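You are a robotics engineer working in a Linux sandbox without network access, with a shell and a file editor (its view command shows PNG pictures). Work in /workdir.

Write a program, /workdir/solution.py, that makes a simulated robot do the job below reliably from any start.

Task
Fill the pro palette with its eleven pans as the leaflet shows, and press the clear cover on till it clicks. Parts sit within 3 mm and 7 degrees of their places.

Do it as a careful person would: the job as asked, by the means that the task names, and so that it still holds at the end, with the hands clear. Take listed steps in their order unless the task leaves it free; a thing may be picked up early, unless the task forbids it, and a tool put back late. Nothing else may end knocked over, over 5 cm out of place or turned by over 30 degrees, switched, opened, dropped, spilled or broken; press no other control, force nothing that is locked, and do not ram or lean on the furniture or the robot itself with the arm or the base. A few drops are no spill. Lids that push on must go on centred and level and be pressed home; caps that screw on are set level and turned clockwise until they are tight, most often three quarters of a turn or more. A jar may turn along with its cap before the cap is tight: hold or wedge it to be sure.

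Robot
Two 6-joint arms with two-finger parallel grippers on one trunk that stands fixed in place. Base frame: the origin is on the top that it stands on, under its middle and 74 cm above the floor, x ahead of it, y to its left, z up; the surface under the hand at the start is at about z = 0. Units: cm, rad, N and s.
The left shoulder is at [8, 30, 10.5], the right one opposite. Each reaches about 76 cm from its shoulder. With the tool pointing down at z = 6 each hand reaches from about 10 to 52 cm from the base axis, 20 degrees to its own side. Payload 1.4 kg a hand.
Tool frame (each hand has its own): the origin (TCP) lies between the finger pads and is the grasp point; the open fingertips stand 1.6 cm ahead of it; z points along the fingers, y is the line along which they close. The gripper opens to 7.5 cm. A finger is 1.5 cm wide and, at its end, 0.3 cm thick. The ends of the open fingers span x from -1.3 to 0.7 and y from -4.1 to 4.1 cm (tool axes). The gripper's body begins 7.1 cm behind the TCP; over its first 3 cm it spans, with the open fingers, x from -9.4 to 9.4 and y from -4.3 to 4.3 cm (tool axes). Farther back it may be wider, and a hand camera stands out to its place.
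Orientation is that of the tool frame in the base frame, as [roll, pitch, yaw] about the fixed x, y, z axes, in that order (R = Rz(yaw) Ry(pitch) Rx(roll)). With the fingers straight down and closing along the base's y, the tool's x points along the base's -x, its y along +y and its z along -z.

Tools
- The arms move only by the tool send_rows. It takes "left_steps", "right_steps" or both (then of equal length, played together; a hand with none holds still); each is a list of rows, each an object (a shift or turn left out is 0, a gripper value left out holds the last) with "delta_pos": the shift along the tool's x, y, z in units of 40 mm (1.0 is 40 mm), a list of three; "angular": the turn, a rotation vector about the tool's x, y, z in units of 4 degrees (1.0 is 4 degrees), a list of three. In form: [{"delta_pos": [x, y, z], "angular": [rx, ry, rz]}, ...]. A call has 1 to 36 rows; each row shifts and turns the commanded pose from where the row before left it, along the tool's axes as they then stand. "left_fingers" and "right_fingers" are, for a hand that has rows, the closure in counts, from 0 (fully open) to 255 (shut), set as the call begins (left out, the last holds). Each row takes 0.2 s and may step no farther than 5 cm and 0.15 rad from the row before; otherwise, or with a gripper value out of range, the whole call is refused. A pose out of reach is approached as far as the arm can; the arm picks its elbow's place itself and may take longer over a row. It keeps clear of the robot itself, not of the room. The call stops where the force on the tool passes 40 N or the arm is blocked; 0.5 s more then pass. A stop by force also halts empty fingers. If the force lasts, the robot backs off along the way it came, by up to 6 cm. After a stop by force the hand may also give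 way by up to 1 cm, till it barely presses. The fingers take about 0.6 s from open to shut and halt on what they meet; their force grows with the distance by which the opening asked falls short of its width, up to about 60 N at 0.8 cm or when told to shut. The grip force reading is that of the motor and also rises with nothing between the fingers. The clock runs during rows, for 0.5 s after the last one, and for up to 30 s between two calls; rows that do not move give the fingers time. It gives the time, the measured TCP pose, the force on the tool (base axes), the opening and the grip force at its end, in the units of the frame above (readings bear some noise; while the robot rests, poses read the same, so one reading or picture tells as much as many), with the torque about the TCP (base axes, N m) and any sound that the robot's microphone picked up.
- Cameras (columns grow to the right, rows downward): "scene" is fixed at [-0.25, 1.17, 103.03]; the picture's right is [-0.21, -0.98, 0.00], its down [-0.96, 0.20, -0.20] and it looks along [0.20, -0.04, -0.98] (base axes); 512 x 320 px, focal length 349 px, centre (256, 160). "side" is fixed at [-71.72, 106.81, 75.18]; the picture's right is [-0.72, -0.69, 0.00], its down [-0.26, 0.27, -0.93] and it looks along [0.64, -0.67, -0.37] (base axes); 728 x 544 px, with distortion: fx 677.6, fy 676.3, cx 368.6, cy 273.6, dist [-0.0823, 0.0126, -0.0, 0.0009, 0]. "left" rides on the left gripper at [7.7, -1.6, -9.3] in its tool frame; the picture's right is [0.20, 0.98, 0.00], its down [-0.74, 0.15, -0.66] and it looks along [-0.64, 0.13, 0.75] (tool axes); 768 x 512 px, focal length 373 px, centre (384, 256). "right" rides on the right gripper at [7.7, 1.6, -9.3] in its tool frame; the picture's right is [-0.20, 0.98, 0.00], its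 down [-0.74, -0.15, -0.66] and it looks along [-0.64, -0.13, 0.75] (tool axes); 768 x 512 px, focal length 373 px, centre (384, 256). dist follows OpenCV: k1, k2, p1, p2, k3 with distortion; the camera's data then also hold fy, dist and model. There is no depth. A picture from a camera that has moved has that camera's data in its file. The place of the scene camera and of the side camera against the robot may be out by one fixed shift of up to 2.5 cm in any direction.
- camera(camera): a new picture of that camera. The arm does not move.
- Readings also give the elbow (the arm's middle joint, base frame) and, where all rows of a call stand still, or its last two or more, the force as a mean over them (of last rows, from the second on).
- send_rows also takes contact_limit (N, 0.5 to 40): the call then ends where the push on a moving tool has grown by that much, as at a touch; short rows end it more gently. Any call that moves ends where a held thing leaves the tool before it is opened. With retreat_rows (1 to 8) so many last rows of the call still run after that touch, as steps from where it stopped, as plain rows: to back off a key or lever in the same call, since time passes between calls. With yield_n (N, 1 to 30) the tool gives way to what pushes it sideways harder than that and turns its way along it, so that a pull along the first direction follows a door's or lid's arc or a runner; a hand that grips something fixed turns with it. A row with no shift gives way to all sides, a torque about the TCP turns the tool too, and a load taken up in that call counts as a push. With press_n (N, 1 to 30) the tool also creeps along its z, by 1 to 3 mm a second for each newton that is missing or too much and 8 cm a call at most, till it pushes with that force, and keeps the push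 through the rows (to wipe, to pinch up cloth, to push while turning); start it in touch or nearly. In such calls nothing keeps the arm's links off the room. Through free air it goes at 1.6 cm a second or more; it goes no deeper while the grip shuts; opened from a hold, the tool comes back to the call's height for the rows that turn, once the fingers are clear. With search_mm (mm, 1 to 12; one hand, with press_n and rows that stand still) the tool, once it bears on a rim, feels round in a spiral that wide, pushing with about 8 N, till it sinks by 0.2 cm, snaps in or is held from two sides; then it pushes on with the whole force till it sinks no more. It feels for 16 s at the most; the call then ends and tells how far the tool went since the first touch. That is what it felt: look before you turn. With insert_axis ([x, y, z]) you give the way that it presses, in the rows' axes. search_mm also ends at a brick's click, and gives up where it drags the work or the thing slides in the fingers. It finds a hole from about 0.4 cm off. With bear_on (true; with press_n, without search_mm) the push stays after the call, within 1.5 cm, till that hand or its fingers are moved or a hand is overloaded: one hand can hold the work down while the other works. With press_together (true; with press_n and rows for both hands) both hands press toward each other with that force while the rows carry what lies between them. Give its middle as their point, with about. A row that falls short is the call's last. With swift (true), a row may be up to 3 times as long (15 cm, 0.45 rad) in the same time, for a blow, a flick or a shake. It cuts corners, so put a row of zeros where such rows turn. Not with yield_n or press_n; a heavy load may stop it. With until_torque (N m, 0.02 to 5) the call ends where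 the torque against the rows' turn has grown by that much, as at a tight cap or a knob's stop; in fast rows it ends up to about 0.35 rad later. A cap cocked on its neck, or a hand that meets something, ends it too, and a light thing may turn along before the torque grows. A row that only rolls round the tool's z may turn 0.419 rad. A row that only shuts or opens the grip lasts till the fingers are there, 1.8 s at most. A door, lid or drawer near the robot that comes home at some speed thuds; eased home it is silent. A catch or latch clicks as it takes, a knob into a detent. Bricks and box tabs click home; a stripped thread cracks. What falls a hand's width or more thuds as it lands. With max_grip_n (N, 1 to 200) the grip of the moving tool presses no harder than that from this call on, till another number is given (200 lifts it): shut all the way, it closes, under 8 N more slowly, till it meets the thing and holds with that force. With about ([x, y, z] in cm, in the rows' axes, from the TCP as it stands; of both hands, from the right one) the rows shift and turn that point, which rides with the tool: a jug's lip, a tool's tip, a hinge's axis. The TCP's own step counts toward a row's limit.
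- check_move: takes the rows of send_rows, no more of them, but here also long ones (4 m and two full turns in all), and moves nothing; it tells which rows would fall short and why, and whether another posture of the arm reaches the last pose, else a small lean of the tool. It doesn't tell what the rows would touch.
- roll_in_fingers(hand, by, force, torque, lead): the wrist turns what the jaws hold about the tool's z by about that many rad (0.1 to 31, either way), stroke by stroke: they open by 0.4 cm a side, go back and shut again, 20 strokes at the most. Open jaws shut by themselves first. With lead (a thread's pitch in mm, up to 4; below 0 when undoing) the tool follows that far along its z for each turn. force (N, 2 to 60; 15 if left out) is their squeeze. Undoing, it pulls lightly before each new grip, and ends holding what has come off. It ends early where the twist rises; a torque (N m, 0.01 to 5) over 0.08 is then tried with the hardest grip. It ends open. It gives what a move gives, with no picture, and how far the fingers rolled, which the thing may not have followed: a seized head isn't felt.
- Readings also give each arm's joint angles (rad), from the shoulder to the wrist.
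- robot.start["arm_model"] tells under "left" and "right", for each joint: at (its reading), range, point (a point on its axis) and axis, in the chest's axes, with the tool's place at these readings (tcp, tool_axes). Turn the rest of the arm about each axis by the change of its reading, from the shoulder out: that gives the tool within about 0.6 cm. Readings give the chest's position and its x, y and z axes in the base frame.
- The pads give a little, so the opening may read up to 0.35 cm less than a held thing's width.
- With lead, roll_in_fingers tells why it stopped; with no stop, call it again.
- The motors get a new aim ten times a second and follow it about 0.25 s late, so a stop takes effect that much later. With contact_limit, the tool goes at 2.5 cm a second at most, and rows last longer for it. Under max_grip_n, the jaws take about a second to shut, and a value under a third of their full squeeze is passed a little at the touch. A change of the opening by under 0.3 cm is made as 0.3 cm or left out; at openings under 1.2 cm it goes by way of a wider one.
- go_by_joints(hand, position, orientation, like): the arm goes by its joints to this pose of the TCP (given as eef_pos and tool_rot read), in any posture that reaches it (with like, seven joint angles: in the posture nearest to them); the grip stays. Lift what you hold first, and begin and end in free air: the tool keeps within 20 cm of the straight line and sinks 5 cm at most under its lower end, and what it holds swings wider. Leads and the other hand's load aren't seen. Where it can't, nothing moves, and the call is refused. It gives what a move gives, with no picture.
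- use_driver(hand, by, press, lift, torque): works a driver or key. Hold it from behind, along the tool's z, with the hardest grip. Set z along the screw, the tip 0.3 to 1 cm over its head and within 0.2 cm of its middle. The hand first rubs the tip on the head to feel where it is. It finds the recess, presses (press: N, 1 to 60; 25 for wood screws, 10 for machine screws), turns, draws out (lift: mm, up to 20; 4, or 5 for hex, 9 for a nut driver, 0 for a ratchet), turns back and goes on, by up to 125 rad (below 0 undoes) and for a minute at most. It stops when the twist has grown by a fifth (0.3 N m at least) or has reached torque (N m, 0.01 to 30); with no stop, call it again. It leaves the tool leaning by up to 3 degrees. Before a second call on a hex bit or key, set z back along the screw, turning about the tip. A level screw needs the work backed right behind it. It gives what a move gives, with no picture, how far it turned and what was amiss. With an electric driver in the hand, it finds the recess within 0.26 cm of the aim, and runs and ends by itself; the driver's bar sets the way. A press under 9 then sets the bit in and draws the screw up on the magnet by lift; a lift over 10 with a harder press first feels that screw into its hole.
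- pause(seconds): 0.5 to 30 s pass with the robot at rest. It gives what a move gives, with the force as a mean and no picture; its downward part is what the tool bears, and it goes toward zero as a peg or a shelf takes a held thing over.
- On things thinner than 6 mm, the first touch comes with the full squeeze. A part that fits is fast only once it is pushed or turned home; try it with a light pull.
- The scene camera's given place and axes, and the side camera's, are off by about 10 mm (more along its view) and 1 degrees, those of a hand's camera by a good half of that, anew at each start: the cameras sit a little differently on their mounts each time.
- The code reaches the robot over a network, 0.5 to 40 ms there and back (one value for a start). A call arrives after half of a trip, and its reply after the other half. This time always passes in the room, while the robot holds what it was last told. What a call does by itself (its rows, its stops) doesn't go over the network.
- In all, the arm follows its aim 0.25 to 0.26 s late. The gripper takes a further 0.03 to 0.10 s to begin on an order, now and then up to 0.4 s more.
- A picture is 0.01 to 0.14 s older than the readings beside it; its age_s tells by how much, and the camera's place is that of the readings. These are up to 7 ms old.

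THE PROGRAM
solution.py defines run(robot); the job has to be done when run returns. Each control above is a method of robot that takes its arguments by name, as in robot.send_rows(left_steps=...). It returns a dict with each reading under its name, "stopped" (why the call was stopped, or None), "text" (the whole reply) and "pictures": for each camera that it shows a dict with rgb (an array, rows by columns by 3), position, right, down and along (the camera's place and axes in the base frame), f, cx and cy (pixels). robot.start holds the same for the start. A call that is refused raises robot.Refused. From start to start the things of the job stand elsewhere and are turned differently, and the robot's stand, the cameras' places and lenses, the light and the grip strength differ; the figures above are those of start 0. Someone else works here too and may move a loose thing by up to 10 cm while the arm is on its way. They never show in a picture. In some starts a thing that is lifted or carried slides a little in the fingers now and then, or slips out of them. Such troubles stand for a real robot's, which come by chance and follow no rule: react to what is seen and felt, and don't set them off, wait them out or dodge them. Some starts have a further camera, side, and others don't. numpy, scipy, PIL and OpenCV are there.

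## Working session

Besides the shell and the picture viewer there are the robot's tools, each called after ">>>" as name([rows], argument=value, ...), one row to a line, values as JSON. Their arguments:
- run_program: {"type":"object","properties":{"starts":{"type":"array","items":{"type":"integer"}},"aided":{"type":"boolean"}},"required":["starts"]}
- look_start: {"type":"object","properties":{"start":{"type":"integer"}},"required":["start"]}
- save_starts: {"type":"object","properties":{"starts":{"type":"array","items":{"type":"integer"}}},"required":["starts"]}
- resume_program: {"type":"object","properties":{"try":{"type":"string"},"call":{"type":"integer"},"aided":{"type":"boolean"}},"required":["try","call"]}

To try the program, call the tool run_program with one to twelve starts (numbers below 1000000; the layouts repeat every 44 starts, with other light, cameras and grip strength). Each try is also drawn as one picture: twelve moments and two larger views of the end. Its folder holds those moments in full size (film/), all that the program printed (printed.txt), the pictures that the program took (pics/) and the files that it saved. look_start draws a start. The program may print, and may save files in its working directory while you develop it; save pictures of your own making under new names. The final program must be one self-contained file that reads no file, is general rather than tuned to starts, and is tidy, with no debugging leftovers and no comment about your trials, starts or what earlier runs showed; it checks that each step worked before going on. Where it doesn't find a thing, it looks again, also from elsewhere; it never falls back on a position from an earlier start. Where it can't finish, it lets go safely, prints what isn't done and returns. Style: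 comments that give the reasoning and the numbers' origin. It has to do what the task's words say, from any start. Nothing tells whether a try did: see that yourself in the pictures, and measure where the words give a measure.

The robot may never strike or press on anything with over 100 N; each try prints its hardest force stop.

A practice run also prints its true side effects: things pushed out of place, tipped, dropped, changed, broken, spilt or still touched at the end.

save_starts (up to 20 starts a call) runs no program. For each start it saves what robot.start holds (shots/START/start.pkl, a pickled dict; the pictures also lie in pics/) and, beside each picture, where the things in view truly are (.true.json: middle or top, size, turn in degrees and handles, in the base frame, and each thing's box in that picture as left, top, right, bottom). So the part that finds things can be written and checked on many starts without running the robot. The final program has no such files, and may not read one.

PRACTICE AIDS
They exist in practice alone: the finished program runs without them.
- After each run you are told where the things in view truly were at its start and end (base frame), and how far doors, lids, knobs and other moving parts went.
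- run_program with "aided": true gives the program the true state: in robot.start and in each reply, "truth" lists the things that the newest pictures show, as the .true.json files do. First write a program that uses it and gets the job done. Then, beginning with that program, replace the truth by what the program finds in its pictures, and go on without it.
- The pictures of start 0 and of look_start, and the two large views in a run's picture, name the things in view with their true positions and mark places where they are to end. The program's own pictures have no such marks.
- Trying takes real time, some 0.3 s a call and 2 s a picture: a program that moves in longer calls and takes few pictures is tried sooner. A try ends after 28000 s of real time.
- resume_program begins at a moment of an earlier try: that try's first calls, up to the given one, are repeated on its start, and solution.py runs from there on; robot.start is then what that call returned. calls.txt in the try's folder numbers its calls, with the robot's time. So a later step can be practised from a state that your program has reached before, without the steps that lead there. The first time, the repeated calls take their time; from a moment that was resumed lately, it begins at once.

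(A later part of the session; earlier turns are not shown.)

```bash
cd /workdir; ls; wc -l src/*; cat src/h_job.py
```

```text
dev
pics
runs
shots
solution.py
src
start0
  161 src/a_geom.py
  110 src/b_things.py
  181 src/c_vision.py
  255 src/d_arm.py
  240 src/e_find.py
  155 src/f_plan.py
  122 src/g_scene.py
  493 src/h_job.py
 1717 total


# ---------------------------------------------------------------- the job

GRIP_FORCE = 40    # N; holds a pan against the seating push, and is well within what its metal takes
RELAY_COST = 6     # against the other costs: putting a pan down on the way beats seating it at a stretch
RELEASE = 0.35     # each finger opens this far; 1 cm lies between neighbouring pans, and a finger takes 0.4


def strain(arm, T):
    """What speaks against working at T: far out the arm sags and sticks more, and the wrist's roll has ends."""
    joints = arm.solve(T)
    if joints is None:
        return np.inf
    radius = radius_of(arm.hand, T)
    return (max(radius - 36, 20 - radius, 0) / 8) ** 2 + 0.3 * joints[5] ** 2


class Job:
    def __init__(self, robot):
        self.robot, self.calibration = robot, Calibration()
        self.scene = Scene(self.calibration)
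        self.arms = [Arm(robot, hand, self.calibration) for hand in SIDE]
        self.parked = set()
        self.survey = []   # the views taken to get a first idea of the table
        self.tried = []    # (part, hand, tool axes) of grips that didn't work out

    # ------------------------------------------------------------ getting about

    def other(self, arm):
        return self.arms[arm is self.arms[0]]

    def room(self, arm, in_tool, blocks):
        """For planning ahead: the other arm will be at rest by then."""
        other = self.other(arm)
        balls = arm_balls(other.hand, inverse(other.hand, self.rest_pose(other)), tool_balls(other.hand, FULL_GAP))
        return Room(arm, in_tool, self.scene.tall_blocks() + blocks, np.vstack(balls))

    def rest_pose(self, arm):
        return around(arm.hand, 20 * DEG * SIDE[arm.hand], 23, 13)

    def travel(self, arm, T, gap=None):
        """Takes the tool to T over everything that lies on the table, with the other arm out of the way."""
        if self.other(arm) not in self.parked:
            self.park(self.other(arm))
        self.parked.discard(arm)
        self.go(arm, T, gap)

    def park(self, arm):
        self.go(arm, self.rest_pose(arm))
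        self.parked.add(arm)

    def go(self, arm, T, gap=None):
        in_tool = tool_balls(arm.hand, max(arm.gap, gap or 0), arm.held, arm.hold)
        low = [floor(TRAVEL_HEIGHT - 1)] + (self.scene.part_blocks(arm.held) if self.scene.has_palette else [])
        other = self.other(arm)
        room = Room(arm, in_tool, self.scene.tall_blocks() + low, np.vstack(arm_balls(other.hand, other.joints, tool_balls(other.hand, other.gap))))
        goal = arm.solve(T, 0.0)
        path = None if goal is None or room.clearance(goal) < -0.2 else room.route(goal)
        if path is None:
            raise Setback(f"there is no clear way for the {arm.hand} arm")
        arm.follow(path, gap=gap)

    def lifted(self, arm, T, hold=None, part=None):
        """T, raised till the fingertips and the held part are at travel height, and by 2.5 cm at least."""
        balls = tool_balls(arm.hand, 3, part, hold)
        return shift(z=max(TRAVEL_HEIGHT + 0.1 - (apply(T, balls[:, :3])[:, 2] - balls[:, 3]).min(), 2.5)) @ T

    def rise(self, arm):
        """Straight up out of the work, first slowly."""
        start = arm.tool
        top = self.lifted(arm, start, arm.hold, arm.held)
        try:
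            path = arm.straight(start, shift(z=1.2) @ start, 0.4) + arm.straight(shift(z=1.2) @ start, top, 1.2)
        except Setback:  # at the end of its reach the shoulder can still lift the whole arm
            path = [arm.dipped(arm.joints, np.zeros(3), z) for z in np.linspace(start[2, 3], top[2, 3], 7)[1:]]
        arm.follow(path)

    def effort(self, arm, T, gap, part, top):
        """What speaks against the way from `top` down to T; infinite if it isn't clear or in reach."""
        path = [arm.solve(T + t * (top - T)) for t in (0, 0.12, 0.3, 0.6, 1)]
        if any(joints is None for joints in path):
            return np.inf
        room = self.room(arm, tool_balls(arm.hand, gap), self.scene.ground_blocks() + self.scene.part_blocks(part))
        clearance = min(map(room.clearance, path))
        return np.inf if clearance < 0 else strain(arm, T) + 4 * max(0.4 - clearance, 0)

    # ------------------------------------------------------------ looking

    def look(self, arm, afresh=False):
        view = View(arm, self.robot.camera(camera=arm.hand)["pictures"][arm.hand]["rgb"])
        mask = view.mask.copy()
        if arm.held is not None:
            view.shows_hold = self.see_hold(arm, view)
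            if not arm.held.is_cover:
                cover_up(mask, apply(inv(self.calibration.mount(arm.hand)) @ arm.hold, arm.held.hull(0.15)))
        view.shows_palette = self.scene.see_palette(view, mask, afresh)
        return view

    def see_hold(self, arm, view):
        """Measures how the part sits in the fingers; it may have slid or pivoted since."""
        part, mount = arm.held, self.calibration.mount(arm.hand)

        def fit_from(hold):
            if part.is_cover:
                return fit_cover(view, inv(mount) @ hold, [0.3, 0.3, 0.3, 0.06, 0.06, 0.06], (14, 8, 5, 3, 2, 2))
            return fit_pan(view, part, inv(mount) @ hold, 0.4, 0.5, 0.12, (10, 6, 3, 2, 2), held=True)

        fit = fit_from(arm.hold)
        if fit.match < 0.85:
            pivots = (0, 0.06, -0.06, 0.15, -0.15) if part.is_cover else (0, 0.3, -0.3, 0.6, -0.6)
            guesses = [shift(x, 0, TIP + z) @ frame(ry(pivot)) @ shift(z=-TIP) @ arm.hold
                       for x in (0, 0.5, -0.5) for z in (0, 0.4, -0.4) for pivot in pivots]
            fit = max([fit] + [fit_from(guess) for guess in guesses], key=lambda fit: fit.match)
            fit = max(fit_from(mount @ fit.pose), fit, key=lambda fit: round(fit.match, 1))
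        if fit.match > 0.6:
            arm.hold = mount @ frame(fit.pose[:3, :3], fit.pose[:3, 3] * arm.stretch)
        return fit.match > 0.6

    def loose_parts(self):
        return [part for part in self.scene.parts if not part.seated and all(part is not arm.held for arm in self.arms)]

    def lookouts(self):
        """(arm, tool pose, camera pose, mask) from which to look over the table with shut fingers."""
        found = []
        for arm in self.arms:
            mount = self.calibration.mount(arm.hand)
            mask = cv2.dilate(finger_mask(mount, 0), np.ones((41, 41), np.uint8))
            mask[:20] = mask[:, :25] = mask[:, -25:] = 1
            for inward, radius, roll, (z, pitch) in itertools.product(
                    range(-45, 80, 15), (20, 26, 33, 40), (0, 50, -50, 100, -100), ((13, 0), (15, 14), (9, -10))):
                T = around(arm.hand, -SIDE[arm.hand] * inward * DEG, radius, z, roll * DEG, pitch * DEG)
                if abs(T[1, 3]) < 48 and arm.solve(T, 0.12) is not None:
                    found.append((arm, T, T @ mount, mask))
        return found

    def look_from_best(self, worth, afresh=False):
        """Goes to the best lookout that can be reached, as worth(arm, T, camera, mask) has it, and looks."""
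        ranked = sorted(((worth(*lookout), i) for i, lookout in enumerate(self.lookouts)), reverse=True)
        tries = 0
        for value, i in ranked:
            arm, T, _, _ = self.lookouts[i]
            if value <= 0 or tries == 4:
                break
            if self.room(arm, tool_balls(arm.hand, FULL_GAP), []).clearance(inverse(arm.hand, T)) > 1.5:
                try:
                    self.travel(arm, T, gap=0)
                    return self.look(arm, afresh)
                except Setback:
                    tries += 1
        return None

    def views_round(self, centre, spread, count, earlier=(), afresh=False):
        """Yields views, each showing as much as it can of what the ones before it haven't, near `centre` first."""
        places = np.c_[workplace(2.5), np.full(len(workplace(2.5)), BOARD_TOP + PAN_HEIGHT)]
        chance = np.exp(-0.5 * (np.linalg.norm(places[:, :2] - centre[:2], axis=1) / spread) ** 2) + 1e-3
        for view in earlier:
            chance *= 1 - 0.9 * self.scene.sight(view.camera, view.mask, places)
        for _ in range(count):
            view = self.look_from_best(lambda arm, T, camera, mask: (0.7 if arm in self.parked else 1)
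                                       * chance @ self.scene.sight(camera, mask, places), afresh)
            if view is None:
                return
            chance *= 1 - 0.9 * self.scene.sight(view.camera, view.mask, places)
            yield view

    def palette_sight(self, camera, mask):
        """How well a camera there would show the palette's wells."""
        wells = np.array([self.scene.seat_of(pan)[:3, 3] for pan in self.scene.pans])
        return self.scene.sight(camera, mask, wells)

    def calibrate(self, arm, count):
        """Looks at the palette from where the filter is least sure of how it will appear."""
        def worth(other, T, camera, mask):
            sight = self.palette_sight(camera, mask) if other is arm and not any(T is S for S in used) else [0]
            if np.min(sight) == 0:
                return 0
            seen, H = self.calibration.predict(arm.hand, inverse(arm.hand, T), np.zeros(6))
            noise = np.square([0.03] * 3 + [0.002] * 3) * (np.linalg.norm(seen[:3, 3]) / 22) ** 4
            return np.linalg.slogdet(H @ self.calibration.P @ H.T / noise + np.eye(6))[1]

        used, good = [], 0
        for _ in range(count + 3):
            view = self.look_from_best(worth, afresh=True)
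            if view is None:
                break
            self.survey.append(view)
            used.append(min((T for other, T, _, _ in self.lookouts if other is arm), key=lambda T: np.linalg.norm(to_vector(inv(T) @ arm.tool) * [1, 1, 1, 9, 9, 9])))
            good += view.shows_palette
            if good == count:
                break

    def find_mounts(self):
        """Each camera's seat on its hand, from the open fingers in its picture."""
        for arm in self.arms:
            rgb = self.robot.start["pictures"][arm.hand]["rgb"]
            fit = fit_mount(arm.hand, prepare(rgb), arm.gap)
            self.calibration.mounts[arm.hand] = inv(fit.pose)
            self.survey.append(View(arm, rgb))

    def get_bearings(self):
        scene = self.scene
        self.find_mounts()
        for view in self.views_round(np.array([28.0, 0]), 20, 16, afresh=True):
            self.survey.append(view)
            if scene.has_palette:
                break
        else:
            raise Setback("the palette wasn't found")
        palette = self.calibration.palette
        for arm, count in zip(sorted(self.arms, key=lambda arm: radius_of(arm.hand, palette)), (4, 3)):
            self.calibrate(arm, count)
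        scene.leaflet = find_leaflet(self.survey)[0]
        for view in self.survey:
            scene.see_parts(view, scene.parts)
        if any(part.pose is None for part in scene.parts):
            for view in self.views_round(palette[:3, 3], 28, 16, self.survey):
                scene.see_parts(view, scene.parts)
                if all(part.pose is not None for part in scene.parts):
                    break

    def find_again(self, part):
        """Searches for a part, first round where it last was."""
        centre = (self.calibration.palette if part.pose is None else part.pose)[:3, 3]
        spread = 28 if part.pose is None else 8
        part.pose, part.doubt = None, np.inf
        for view in self.views_round(centre, spread, 14):
            self.scene.see_parts(view, self.loose_parts())
            if part.pose is not None:
                return
        raise Setback(f"the {part.name} wasn't found")

    # ------------------------------------------------------------ picking up

    def seatings(self, arm, part, hold):
        """(strain, turn) of each way to turn the part in its seat that is in reach, best first."""
        seat = self.scene.seat_of(part)
        found = [(strain(arm, seat @ frame(rz(turn)) @ inv(hold)), turn) for turn in part.symmetry]
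        return sorted(option for option in found if option[0] < np.inf)

    def best_seating(self, arm, part, hold, width):
        """(effort, turn) of the best of them that leaves the fingers room."""
        best = (np.inf, 0.0)
        for least, turn in self.seatings(arm, part, hold):
            if least >= best[0]:
                break
            T = self.scene.seat_of(part) @ frame(rz(turn)) @ inv(hold)
            best = min(best, (self.effort(arm, T, width + 2 * RELEASE, part, self.lifted(arm, T, hold, part)), turn))
        return best

    def above(self, arm, part, grip):
        """Where the way down to a grip begins: out along the part's own axis, at travel height."""
        T = part.pose @ inv(grip.hold)
        height = (self.lifted(arm, T) - T)[2, 3]
        return frame(p=part.pose[:3, 2] * height / part.pose[2, 2]) @ T

    def choose_grip(self, part):
        """(arm, grip, direct): the best way to take the part, and whether that hand can seat it as it is."""
        @functools.cache
        def seat_cost(arm, kind, exact):
            grip = kinds[kind]
            cost = self.best_seating(arm, part, grip.hold, grip.width) if exact else min(self.seatings(arm, part, grip.hold), default=[np.inf])
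            return 1.5 * cost[0] + (grip.pitch / (12 * DEG)) ** 2

        options, kinds = [], {}
        for arm, grip in itertools.product(self.arms, grips_of(part)):
            T = part.pose @ inv(grip.hold)
            cost = grip.cost + 4 * sum(p is part and a is arm and np.trace(R.T @ T[:3, :3]) > 2.9 for p, a, R in self.tried)
            least = cost + strain(arm, T)
            if least < np.inf:
                kind = (grip.pitch, grip.width, round(grip.hold[2, 3], 2))
                kinds.setdefault(kind, grip)
                options.append((least + min(seat_cost(arm, kind, False), RELAY_COST), cost, arm, grip, kind))
        best = (np.inf, None)
        for least, cost, arm, grip, kind in sorted(options, key=lambda option: option[0]):
            if least >= best[0] - 0.8:
                break
            cost += self.effort(arm, part.pose @ inv(grip.hold), grip.gap, part, self.above(arm, part, grip))
            if cost < best[0]:
                onward = seat_cost(arm, kind, True)
                if cost + min(onward, RELAY_COST) < best[0]:
                    best = (cost + min(onward, RELAY_COST), (arm, grip, onward < RELAY_COST))
        if best[1] is None:
            raise Setback(f"the {part.name} can't be gripped where it lies")
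        return best[1]

    def pick(self, part):
        """Returns the arm that holds the part, lifted, and whether it is to seat it itself."""
        for _ in range(5):
            if part.doubt == np.inf:
                self.find_again(part)
            arm, grip, direct = self.choose_grip(part)
            self.attempt = (part, arm, (part.pose @ inv(grip.hold))[:3, :3])
            self.travel(arm, self.above(arm, part, grip), grip.gap)
            expected, part.doubt = part.pose, np.inf
            self.scene.see_parts(self.look(arm), self.loose_parts())
            T, top = part.pose @ inv(grip.hold), self.above(arm, part, grip)
            if part.doubt < np.inf and pieces(expected, part.pose, 1.5, 0.25) == 1 and self.effort(arm, T, grip.gap, part, top) < np.inf:
                break
        else:
            raise Setback(f"the {part.name} wasn't where it had been seen")
        near = part.pose @ shift(z=2.0 if part.is_cover else 1.2) @ inv(grip.hold)
        arm.line(near, 1.0)
        arm.line(T, 0.4, free=False)
        off = lambda: (inv(T) @ arm.tool)[:3, 3]
        if np.linalg.norm(off()) > 0.12:
            arm.line(T + (T - arm.tool) * [0, 0, 0, 0.7], 0.4, free=False)
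        if np.linalg.norm(off()) > 0.4:
            raise Setback(f"the fingers didn't get down beside the {part.name}")
        hold = inv(arm.tool) @ part.pose
        hold[1, 3] = 0  # the fingers centre it
        arm.stay(6, gap=0, max_grip_n=GRIP_FORCE)
        if not grip.width - 0.5 < arm.gap < grip.width + 0.25:
            raise Setback(f"the fingers missed the {part.name}")
        arm.take(part, hold)
        self.rise(arm)
        return arm, direct

    # ------------------------------------------------------------ putting down

    def release(self, arm):
        part = arm.let_go()
        arm.stay(3, gap=arm.width + 2 * (1.0 if part.is_cover else RELEASE))
        self.rise(arm)

    def free_spots(self, part):
        """Places near the palette where the part would lie flat with room round it, the handiest first."""
        palette, size = self.calibration.palette, np.hypot(*part.half) if not part.is_round else part.half[0]
        local = np.c_[grid(span(30, 1.5), span(36, 1.5)), np.zeros(41 * 49)]
        inside = np.abs(local[:, :2] - [BOARD_MIDDLE, 0]) - BOARD_HALF
        spots = apply(level(palette), local)
        spots[:, 2] = np.where(inside.max(1) < 0, BOARD_TOP, 0) + part.height
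        blocks = self.scene.tall_blocks() + self.scene.part_blocks(part) + self.scene.ground_blocks()[2:]
        room = np.minimum(distances(spots - [0, 0, 0.5], blocks).min(1) - 1, np.abs(inside.max(1))) - size
        return spots[room > 1], room[room > 1]

    def put_down(self, arm):
        """Lays the held part where the arm nearest to the palette can take it with its fingers straight down."""
        part, seat = arm.held, self.scene.seat_of(arm.held)
        near = min(self.arms, key=lambda arm: radius_of(arm.hand, seat))
        for _ in range(3):
            spots, room = self.free_spots(part)
            reach = lambda arm: np.linalg.norm(spots[:, :2] - shoulder(arm.hand)[:2], axis=1)
            cost = (2 * (np.maximum(np.abs(reach(near) - 30) - 6, 0) / 6) ** 2 + (np.maximum(reach(arm) - 38, 0) / 6) ** 2
                    + np.linalg.norm(spots - seat[:3, 3], axis=1) / 20 + np.maximum(3 - room, 0))
            for spot in spots[np.argsort(cost)[:60]]:
                poses = [frame(rz(yaw), spot) for yaw in np.arange(12) * np.pi / 6]
                pose = min(poses, key=lambda pose: strain(arm, pose @ inv(arm.hold)))
                T = pose @ inv(arm.hold)
                if self.effort(arm, T, arm.width + 2 * RELEASE + 0.6, part, self.lifted(arm, T, arm.hold, part)) < np.inf:
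                    break
            else:
                raise Setback(f"there is no room to put the {part.name} down")
            self.travel(arm, self.lifted(arm, T, arm.hold, part))
            self.scene.see_parts(self.look(arm), self.loose_parts())
            if (np.linalg.norm(self.free_spots(part)[0] - spot, axis=1) < 1.2).any():
                break
        arm.line(shift(z=0.8) @ pose @ inv(arm.hold), 1.0)
        arm.line(shift(z=-0.25) @ pose @ inv(arm.hold), 0.3, free=False)  # a little past it, to be sure of the touch
        self.release(arm)
        part.note(pose, 1.0)

    # ------------------------------------------------------------ seating

    def seat(self, arm):
        """Lowers the held part into its seat. Returns False if this hold doesn't allow it."""
        part, scene = arm.held, self.scene
        effort, turn = self.best_seating(arm, part, arm.hold, arm.width)
        if effort == np.inf:
            return False
        aim = lambda height: scene.seat_of(part) @ shift(z=height) @ frame(rz(turn)) @ inv(arm.hold)
        misfit = lambda: scene.misfit(part, arm.tool @ arm.hold)
        self.travel(arm, self.lifted(arm, aim(0), arm.hold, part))
        if not self.look(arm).shows_hold or self.effort(arm, aim(0.3), arm.width + 2 * RELEASE, part, aim(3)) == np.inf:
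            return False
        for _ in range(5):
            self.enter(arm, aim)
            if misfit()[1] > 0.15 or part.is_cover:
                self.look(arm)
            aside, above = misfit()[:2]
            if above < 0.38 and aside < 0.25:
                if not part.is_cover or self.press_home(arm):
                    self.release(arm)
                    return True
            elif abs(above - SEAT_DEPTH) < 0.35 and not part.is_cover:
                # It stands on the rim, so its height is known: that corrects its distance from the camera, 10 cm up.
                arm.stretch *= 1 + 0.6 * (above - SEAT_DEPTH + 0.04) / 10
            arm.line(aim(SEAT_DEPTH + 0.9), 0.4)
        raise Setback(f"the {part.name} didn't go into its seat")

    def enter(self, arm, aim):
        """Hovers 3 mm over the seat's rim, lines up, and dips in. The rim's chamfer catches about 1 mm."""
        foot = lambda: apply(arm.hold, [0, 0, -arm.held.height])
        entry = lambda: apply(aim(SEAT_DEPTH - 0.05), foot())

        def hover(height):
            joints = inverse(arm.hand, aim(SEAT_DEPTH - 0.05))
            return forward(arm.hand, arm.dipped(joints, foot(), entry()[2] + 0.05 + height))

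        arm.follow(arm.straight(arm.tool, aim(SEAT_DEPTH + 0.9), 0.9) + arm.straight(aim(SEAT_DEPTH + 0.9), hover(0.35), 0.25))
        self.look(arm)
        for _ in range(3):
            off = inv(hover(0.3) @ arm.hold) @ arm.tool @ arm.hold
            if abs(off[2, 3]) < 0.17 and np.hypot(*off[:2, 3]) < 0.2 and np.linalg.norm(to_vector(off)[3:]) < 0.02 / np.hypot(*arm.held.half) + 0.005:
                break
            arm.line(hover(0.3), 0.25, settle=2)
        arm.trim(foot(), entry())
        dip = [arm.dipped(arm.joints, foot(), entry()[2] + z) for z in (0.15, 0, -0.15, -0.25, -0.25)]
        arm.clicked = False
        arm.follow(dip + arm.straight(forward(arm.hand, dip[-1]), aim(-0.15), 0.2), free=False)
        self.calibration.loosen_palette(0.03)

    def press_home(self, arm):
        """Presses the cover ever harder till it clicks; catches take up to about 25 N."""
        for force in (15, 22, 30, 30):
            if arm.clicked:
                break
            arm.stay(8, press_n=force, insert_axis=(-arm.hold[:3, 2]).tolist())
        arm.resync()
        return arm.clicked

    # ------------------------------------------------------------ one part, and all of them

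    def recover(self):
        """After a setback: nothing in the fingers, and the hands up."""
        for arm, _ in itertools.product(self.arms, range(3)):
            try:
                if arm.held is not None:
                    self.rise(arm)
                    self.put_down(arm)
                elif arm.tool[2, 3] < TRAVEL_HEIGHT + TIP - 0.8:
                    arm.stay(3, gap=arm.gap + 0.8)
                    self.rise(arm)
            except Setback as why:
                print("Setback:", why)

    def install(self, part):
        for _ in range(8):
            self.attempt = None
            try:
                arm, direct = self.pick(part)
                if direct and self.seat(arm):
                    view = self.look(arm)
                    part.seated = self.scene.is_home(view, part)
                    if part.seated:
                        return
                    self.scene.see_parts(view, [part])
                    raise Setback(f"the {part.name} doesn't sit right")
                self.put_down(arm)
            except Setback as why:
                print("Setback:", why)
                if self.attempt is not None:
                    self.tried.append(self.attempt)
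                self.recover()

    def inspect(self):
        """Looks the palette over once more; a pan that two views show out of its seat is done again."""
        doubtful = np.array([pan.seated for pan in self.scene.pans])
        used = []
        for _ in range(3):
            if doubtful.any():
                view = self.look_from_best(lambda arm, T, camera, mask: doubtful @ self.palette_sight(camera, mask)
                                           * (1 - np.linalg.norm((camera - self.calibration.palette)[:3, 3]) / 60)
                                           * all(np.linalg.norm((camera - earlier)[:3, 3]) > 5 for earlier in used))
                if view is not None:
                    used.append(view.camera)
                    doubtful &= [not self.scene.is_home(view, pan) for pan in self.scene.pans]
        for pan in itertools.compress(self.scene.pans, doubtful):
            pan.seated, pan.doubt = False, np.inf

    def do(self):
        self.get_bearings()
        for _ in range(3):
            for pan in self.scene.pans:
                if not pan.seated:
                    self.install(pan)
            self.inspect()
            if all(pan.seated for pan in self.scene.pans):
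                self.install(self.scene.cover)
                return


def run(robot):
    job = Job(robot)
    try:
        job.do()
    except Setback as why:
        print("Giving up:", why)
    for arm in job.arms:
        job.park(arm)
    missing = [part.name for part in job.scene.parts if not part.seated]
    print("Not in place: " + ", ".join(missing) if missing else "The palette is filled and its cover has clicked on.")
```

```bash
cd /workdir; cat src/d_arm.py
```

```text
# ---------------------------------------------------------------- where the hands truly are

class Calibration:
    """A Kalman filter for what the motor readings don't tell, fed by every sight of the palette.

    For each arm: a fixed error of each joint, its sag under the arm's weight, its backlash, a
    remainder that changes as the arm moves on, and the camera's seat. Then the palette's pose.
    """
    OFFSET, SAG, BACKLASH, REST, MOUNT = (np.arange(6) + 6 * k for k in range(5))
    FIRST = {"left": 0, "right": 30}
    PALETTE = np.arange(60, 66)
    REST_SPREAD = 0.002

    def __init__(self):
        arm = np.r_[[0.02, 0.025, 0.025, 0.04, 0.04, 0.04], [0.004] * 3, [0.01] * 3, [0.003] * 6,
                    [self.REST_SPREAD] * 6, [0.02] * 3, [0.003] * 3]
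        self.x = np.zeros(66)
        self.P = np.diag(np.square(np.r_[arm, arm, np.zeros(6)]))
        self.mounts, self.palette_guess = {}, None

    def part(self, hand, name):
        return self.FIRST[hand] + name

    def pattern(self, hand, q, slack):
        """The matrix that turns the state into the six joint errors."""
        A = np.zeros((6, 66))
        for name, factor in ((self.OFFSET, 1), (self.SAG, gravity_torque(hand, q)), (self.BACKLASH, slack), (self.REST, 1)):
            A[range(6), self.part(hand, name)] = factor
        return A

    def error(self, hand, q, slack):
        return self.pattern(hand, q, slack) @ self.x

    def mount(self, hand):
        return self.mounts[hand] @ to_pose(self.x[self.part(hand, self.MOUNT)])

    @property
    def palette(self):
        return self.palette_guess @ to_pose(self.x[self.PALETTE])

    def place_palette(self, T):
        """Starts the palette anew, lying flat at about this place."""
        self.palette_guess = frame(rz(yaw_of(T)), (T[0, 3], T[1, 3], PALETTE_TOP))
        self.x[self.PALETTE] = self.P[self.PALETTE] = self.P[:, self.PALETTE] = 0
        self.P[self.PALETTE, self.PALETTE] = np.square([5, 5, 0.03, 0.002, 0.002, 0.2])

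    def loosen_palette(self, by):
        """The palette may have been pushed this far (cm) over the board."""
        self.P[self.PALETTE, self.PALETTE] += np.square([by, by, 0, 0, 0, by / 10])

    def moved(self, hand, by):
        """The remainder is forgotten as the joints move on."""
        rest, keep = self.part(hand, self.REST), np.exp(-np.abs(by) / 0.3 - 0.03)
        self.x[rest] *= keep
        self.P[rest] *= keep[:, None]
        self.P[:, rest] *= keep
        self.P[rest, rest] += self.REST_SPREAD ** 2 * (1 - keep ** 2)

    def predict(self, hand, q, slack):
        """The palette before the camera, and how that changes with the state."""
        A, palette = self.pattern(hand, q, slack), self.palette
        true = q + A @ self.x
        seen = inv(forward(hand, true) @ self.mount(hand)) @ palette
        H = -np.kron(np.eye(2), palette[:3, :3].T) @ jacobian(hand, true, palette[:3, 3]) @ A
        back = seen[:3, :3].T
        H[:, self.part(hand, self.MOUNT)] = -np.block([[back, back @ np.cross(np.eye(3), seen[:3, 3]).T],
                                                       [np.zeros((3, 3)), back]])
        H[:, self.PALETTE] = np.eye(6)
        return seen, H

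    def surprise(self, hand, q, slack, fit):
        """How many standard deviations a fit lies from what was expected."""
        seen, H = self.predict(hand, q, slack)
        miss = to_vector(inv(seen) @ fit.pose)
        return np.sqrt(abs(miss @ fit.information @ np.linalg.solve(H @ self.P @ H.T @ fit.information + np.eye(6), miss)))

    def update(self, hand, q, slack, fit):
        before = self.x.copy()
        for _ in range(3):
            seen, H = self.predict(hand, q, slack)
            gain = self.P @ H.T @ fit.information @ np.linalg.inv(H @ self.P @ H.T @ fit.information + np.eye(6))
            self.x = before + gain @ (to_vector(inv(seen) @ fit.pose) + H @ (self.x - before))
        self.P -= gain @ H @ self.P
        self.P = (self.P + self.P.T) / 2


# ---------------------------------------------------------------- moving an arm

# How far each joint stays behind its command (rad) when it moves down and up: its friction.
LAG = np.array([[-7, -19, -18, -12, -13, -14], [5, 14, 13, 11, 11, 13]]) / 1000
BACKLASH = 0.004
FULL_GAP = 7.5


class Setback(Exception):
    """A step didn't work out; it is tried again in another way."""


def row(start, end):
    step = to_vector(inv(start) @ end)
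    return {"delta_pos": (step[:3] / 4).tolist(), "angular": (step[3:] / (4 * DEG)).tolist()}


def pieces(start, end, length, turn):
    """Into how many pieces of at most this length and turn the way between two poses falls."""
    step = to_vector(inv(start) @ end)
    return int(max(np.linalg.norm(step[:3]) / length, np.linalg.norm(step[3:]) / turn)) + 1


class Arm:
    """One arm. `q` and `command` are in the motors' terms; all else is where the arm truly is."""

    def __init__(self, robot, hand, calibration):
        self.robot, self.hand, self.calibration = robot, hand, calibration
        self.q, self.slack, self.lag = None, np.zeros(6), LAG.copy()
        self.held, self.hold = None, None  # what the fingers hold, and its pose in the tool frame
        self.width, self.stretch = 0.0, 1.0  # its width, and a factor that corrects its distance from the camera
        self.command, self.clicked = None, False
        self.read(robot.start)

    def read(self, reply):
        h = self.hand
        pose = frame(Rotation.from_euler("xyz", reply[h + "_tool_rot"]).as_matrix(), reply[h + "_eef_pos"])
        q = np.array(reply[h + "_joint angles"])[[0, 1, 3, 4, 5, 6]]
        from_pose = inverse(h, pose)
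        if from_pose is not None and np.abs(from_pose - q).max() < 0.004:
            q = from_pose  # the pose is given to 0.1 mm, which the rounded joint angles would spoil
        if self.q is not None:
            self.slack = np.clip(self.slack + (q - self.q) / BACKLASH, -1, 1)
            self.calibration.moved(h, q - self.q)
        self.q, self.text, self.gap = q, reply["text"], reply[h + "_finger_gap"]
        self.clicked |= any("heard" in line and ("snap" in line or "click" in line) for line in self.text.splitlines())

    @property
    def joints(self):
        return self.q + self.calibration.error(self.hand, self.q, self.slack)

    @property
    def tool(self):
        return forward(self.hand, self.joints)

    def reading(self, joints):
        return joints - self.calibration.error(self.hand, joints, np.zeros(6))

    def solve(self, T, margin=0.05):
        """The joint angles for a tool pose; None near a joint's end or with the elbow almost straight."""
        joints = inverse(self.hand, T)
        if joints is None or joints[2] < 0.45 + 3 * margin:
            return None
        reading = self.reading(joints)
        return joints if (reading > Q_LOW + margin).all() and (reading < Q_HIGH - margin).all() else None

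    def resync(self):
        """Rows count from the commanded pose. Where that isn't known, it is set to the present one."""
        if self.command is None:
            self.command, T = self.q.copy(), forward(self.hand, self.q)
            try:
                self.read(self.robot.go_by_joints(hand=self.hand, position=T[:3, 3].tolist(), like=np.insert(self.q, 2, 0).tolist(),
                                                  orientation=Rotation.from_matrix(T[:3, :3]).as_euler("xyz").tolist()))
            except self.robot.Refused:
                pass  # the present pose is then the best guess, and the lags that are learnt take up the rest

    def send(self, commands, gap=None, **options):
        """Sends joint commands as rows, cut to the length that a row may have."""
        h, path = self.hand, [self.command]
        if gap is not None:
            options[h + "_fingers"] = int(np.clip(round(255 * (1 - gap / FULL_GAP)), 0, 255))
        for command in commands:
            count = pieces(forward(h, path[-1]), forward(h, command), 4.5, 0.135)
            path += list(np.linspace(path[-1], command, count + 1)[1:])
        for first in range(0, len(path) - 1, 36):
            poses = [forward(h, q) for q in path[first:first + 37]]
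            reply = self.robot.send_rows(**{h + "_steps": [row(a, b) for a, b in zip(poses, poses[1:])]}, **options)
            self.read(reply)
            trouble = reply["stopped"] or ("out of reach" in self.text and "a row was out of reach")
            if "commanded pose is now the measured one" in self.text:
                self.command = self.q.copy()
            elif trouble or "press_n" in options:
                self.command = None
            else:
                self.command = path[first + len(poses) - 1]
            if self.held is not None and self.gap < self.width - 0.6:
                raise Setback(f"the {self.let_go().name} slipped out")
            if trouble and "press_n" not in options:
                raise Setback(f"the {h} arm stopped: {trouble}")

    def follow(self, path, free=True, settle=3, **options):
        """Runs through these joint angles, each command leading its joint by the friction's lag.

        In free air the lag that is left at the end is learnt, so a repeated move comes closer.
        """
        self.resync()
        commands, command, at, slack, way = [], self.command, self.q, self.slack, np.zeros(6)
        backlash = self.calibration.x[self.calibration.part(self.hand, Calibration.BACKLASH)]
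        for goal in map(self.reading, path):
            ahead = goal - backlash * slack - at
            moves = np.abs(ahead) > 0.0012
            way, slack = np.where(moves, np.sign(ahead), way), np.where(moves, np.sign(ahead), slack)
            at = np.where(moves, goal - backlash * slack, at)
            command = np.where(moves, at + np.where(way > 0, self.lag[1], self.lag[0]), command)
            commands.append(command)
        self.send(commands + commands[-1:] * settle, **options)
        if free and settle:
            for j in np.flatnonzero(way):
                k = int(way[j] > 0)
                self.lag[k, j] += 0.4 * (np.clip(command[j] - self.q[j], LAG[k, j] - 0.012, LAG[k, j] + 0.012) - self.lag[k, j])

    def straight(self, start, end, step):
        """The joint angles along a straight move of the tool."""
        count, d = pieces(start, end, step, 0.08), to_vector(inv(start) @ end)
        path = [self.solve(start @ to_pose(d * k / count), -0.02) for k in range(1, count + 1)]
        if any(joints is None for joints in path):
            raise Setback(f"a straight move is out of the {self.hand} arm's reach")
        return path

    def line(self, T, step, **options):
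        self.follow(self.straight(self.tool, T, step), **options)

    def dipped(self, joints, point, z):
        """The joint angles at which the shoulder alone has brought a point of the tool frame to height z."""
        joints = joints.copy()
        for _ in range(2):
            at = apply(forward(self.hand, joints), point)
            joints[1] += (z - at[2]) / jacobian(self.hand, joints, at)[2, 1]
        return joints

    def trim(self, point, target):
        """Corrects the wrist till a dip of the shoulder would take `point` to within 0.4 mm of `target`.

        Joints stick and slip, so each move ends some 0.5 mm off by chance: the fewer move, the better.
        """
        for _ in range(7):
            joints = self.dipped(self.joints, point, target[2])
            miss = (target - apply(forward(self.hand, joints), point))[:2]
            if np.linalg.norm(miss) < 0.04:
                return
            turn = np.linalg.solve(jacobian(self.hand, joints, target)[:2, 3:5], miss)
            self.follow([self.joints + np.r_[0, 0, 0, np.clip(turn, -0.02, 0.02), 0]], settle=2)

    def take(self, part, hold):
        self.held, self.hold, self.stretch = part, hold, 1.0
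        self.width = self.gap + 0.13  # the pads give that much

    def let_go(self):
        """Forgets the held part, which now has to be looked for under the hand."""
        part, self.held = self.held, None
        part.note(self.tool @ self.hold, np.inf)
        return part

    def stay(self, rows, **options):
        """Rows that stand still, while the fingers move or the tool presses."""
        self.resync()
        self.send([self.command] * rows, **options)
```

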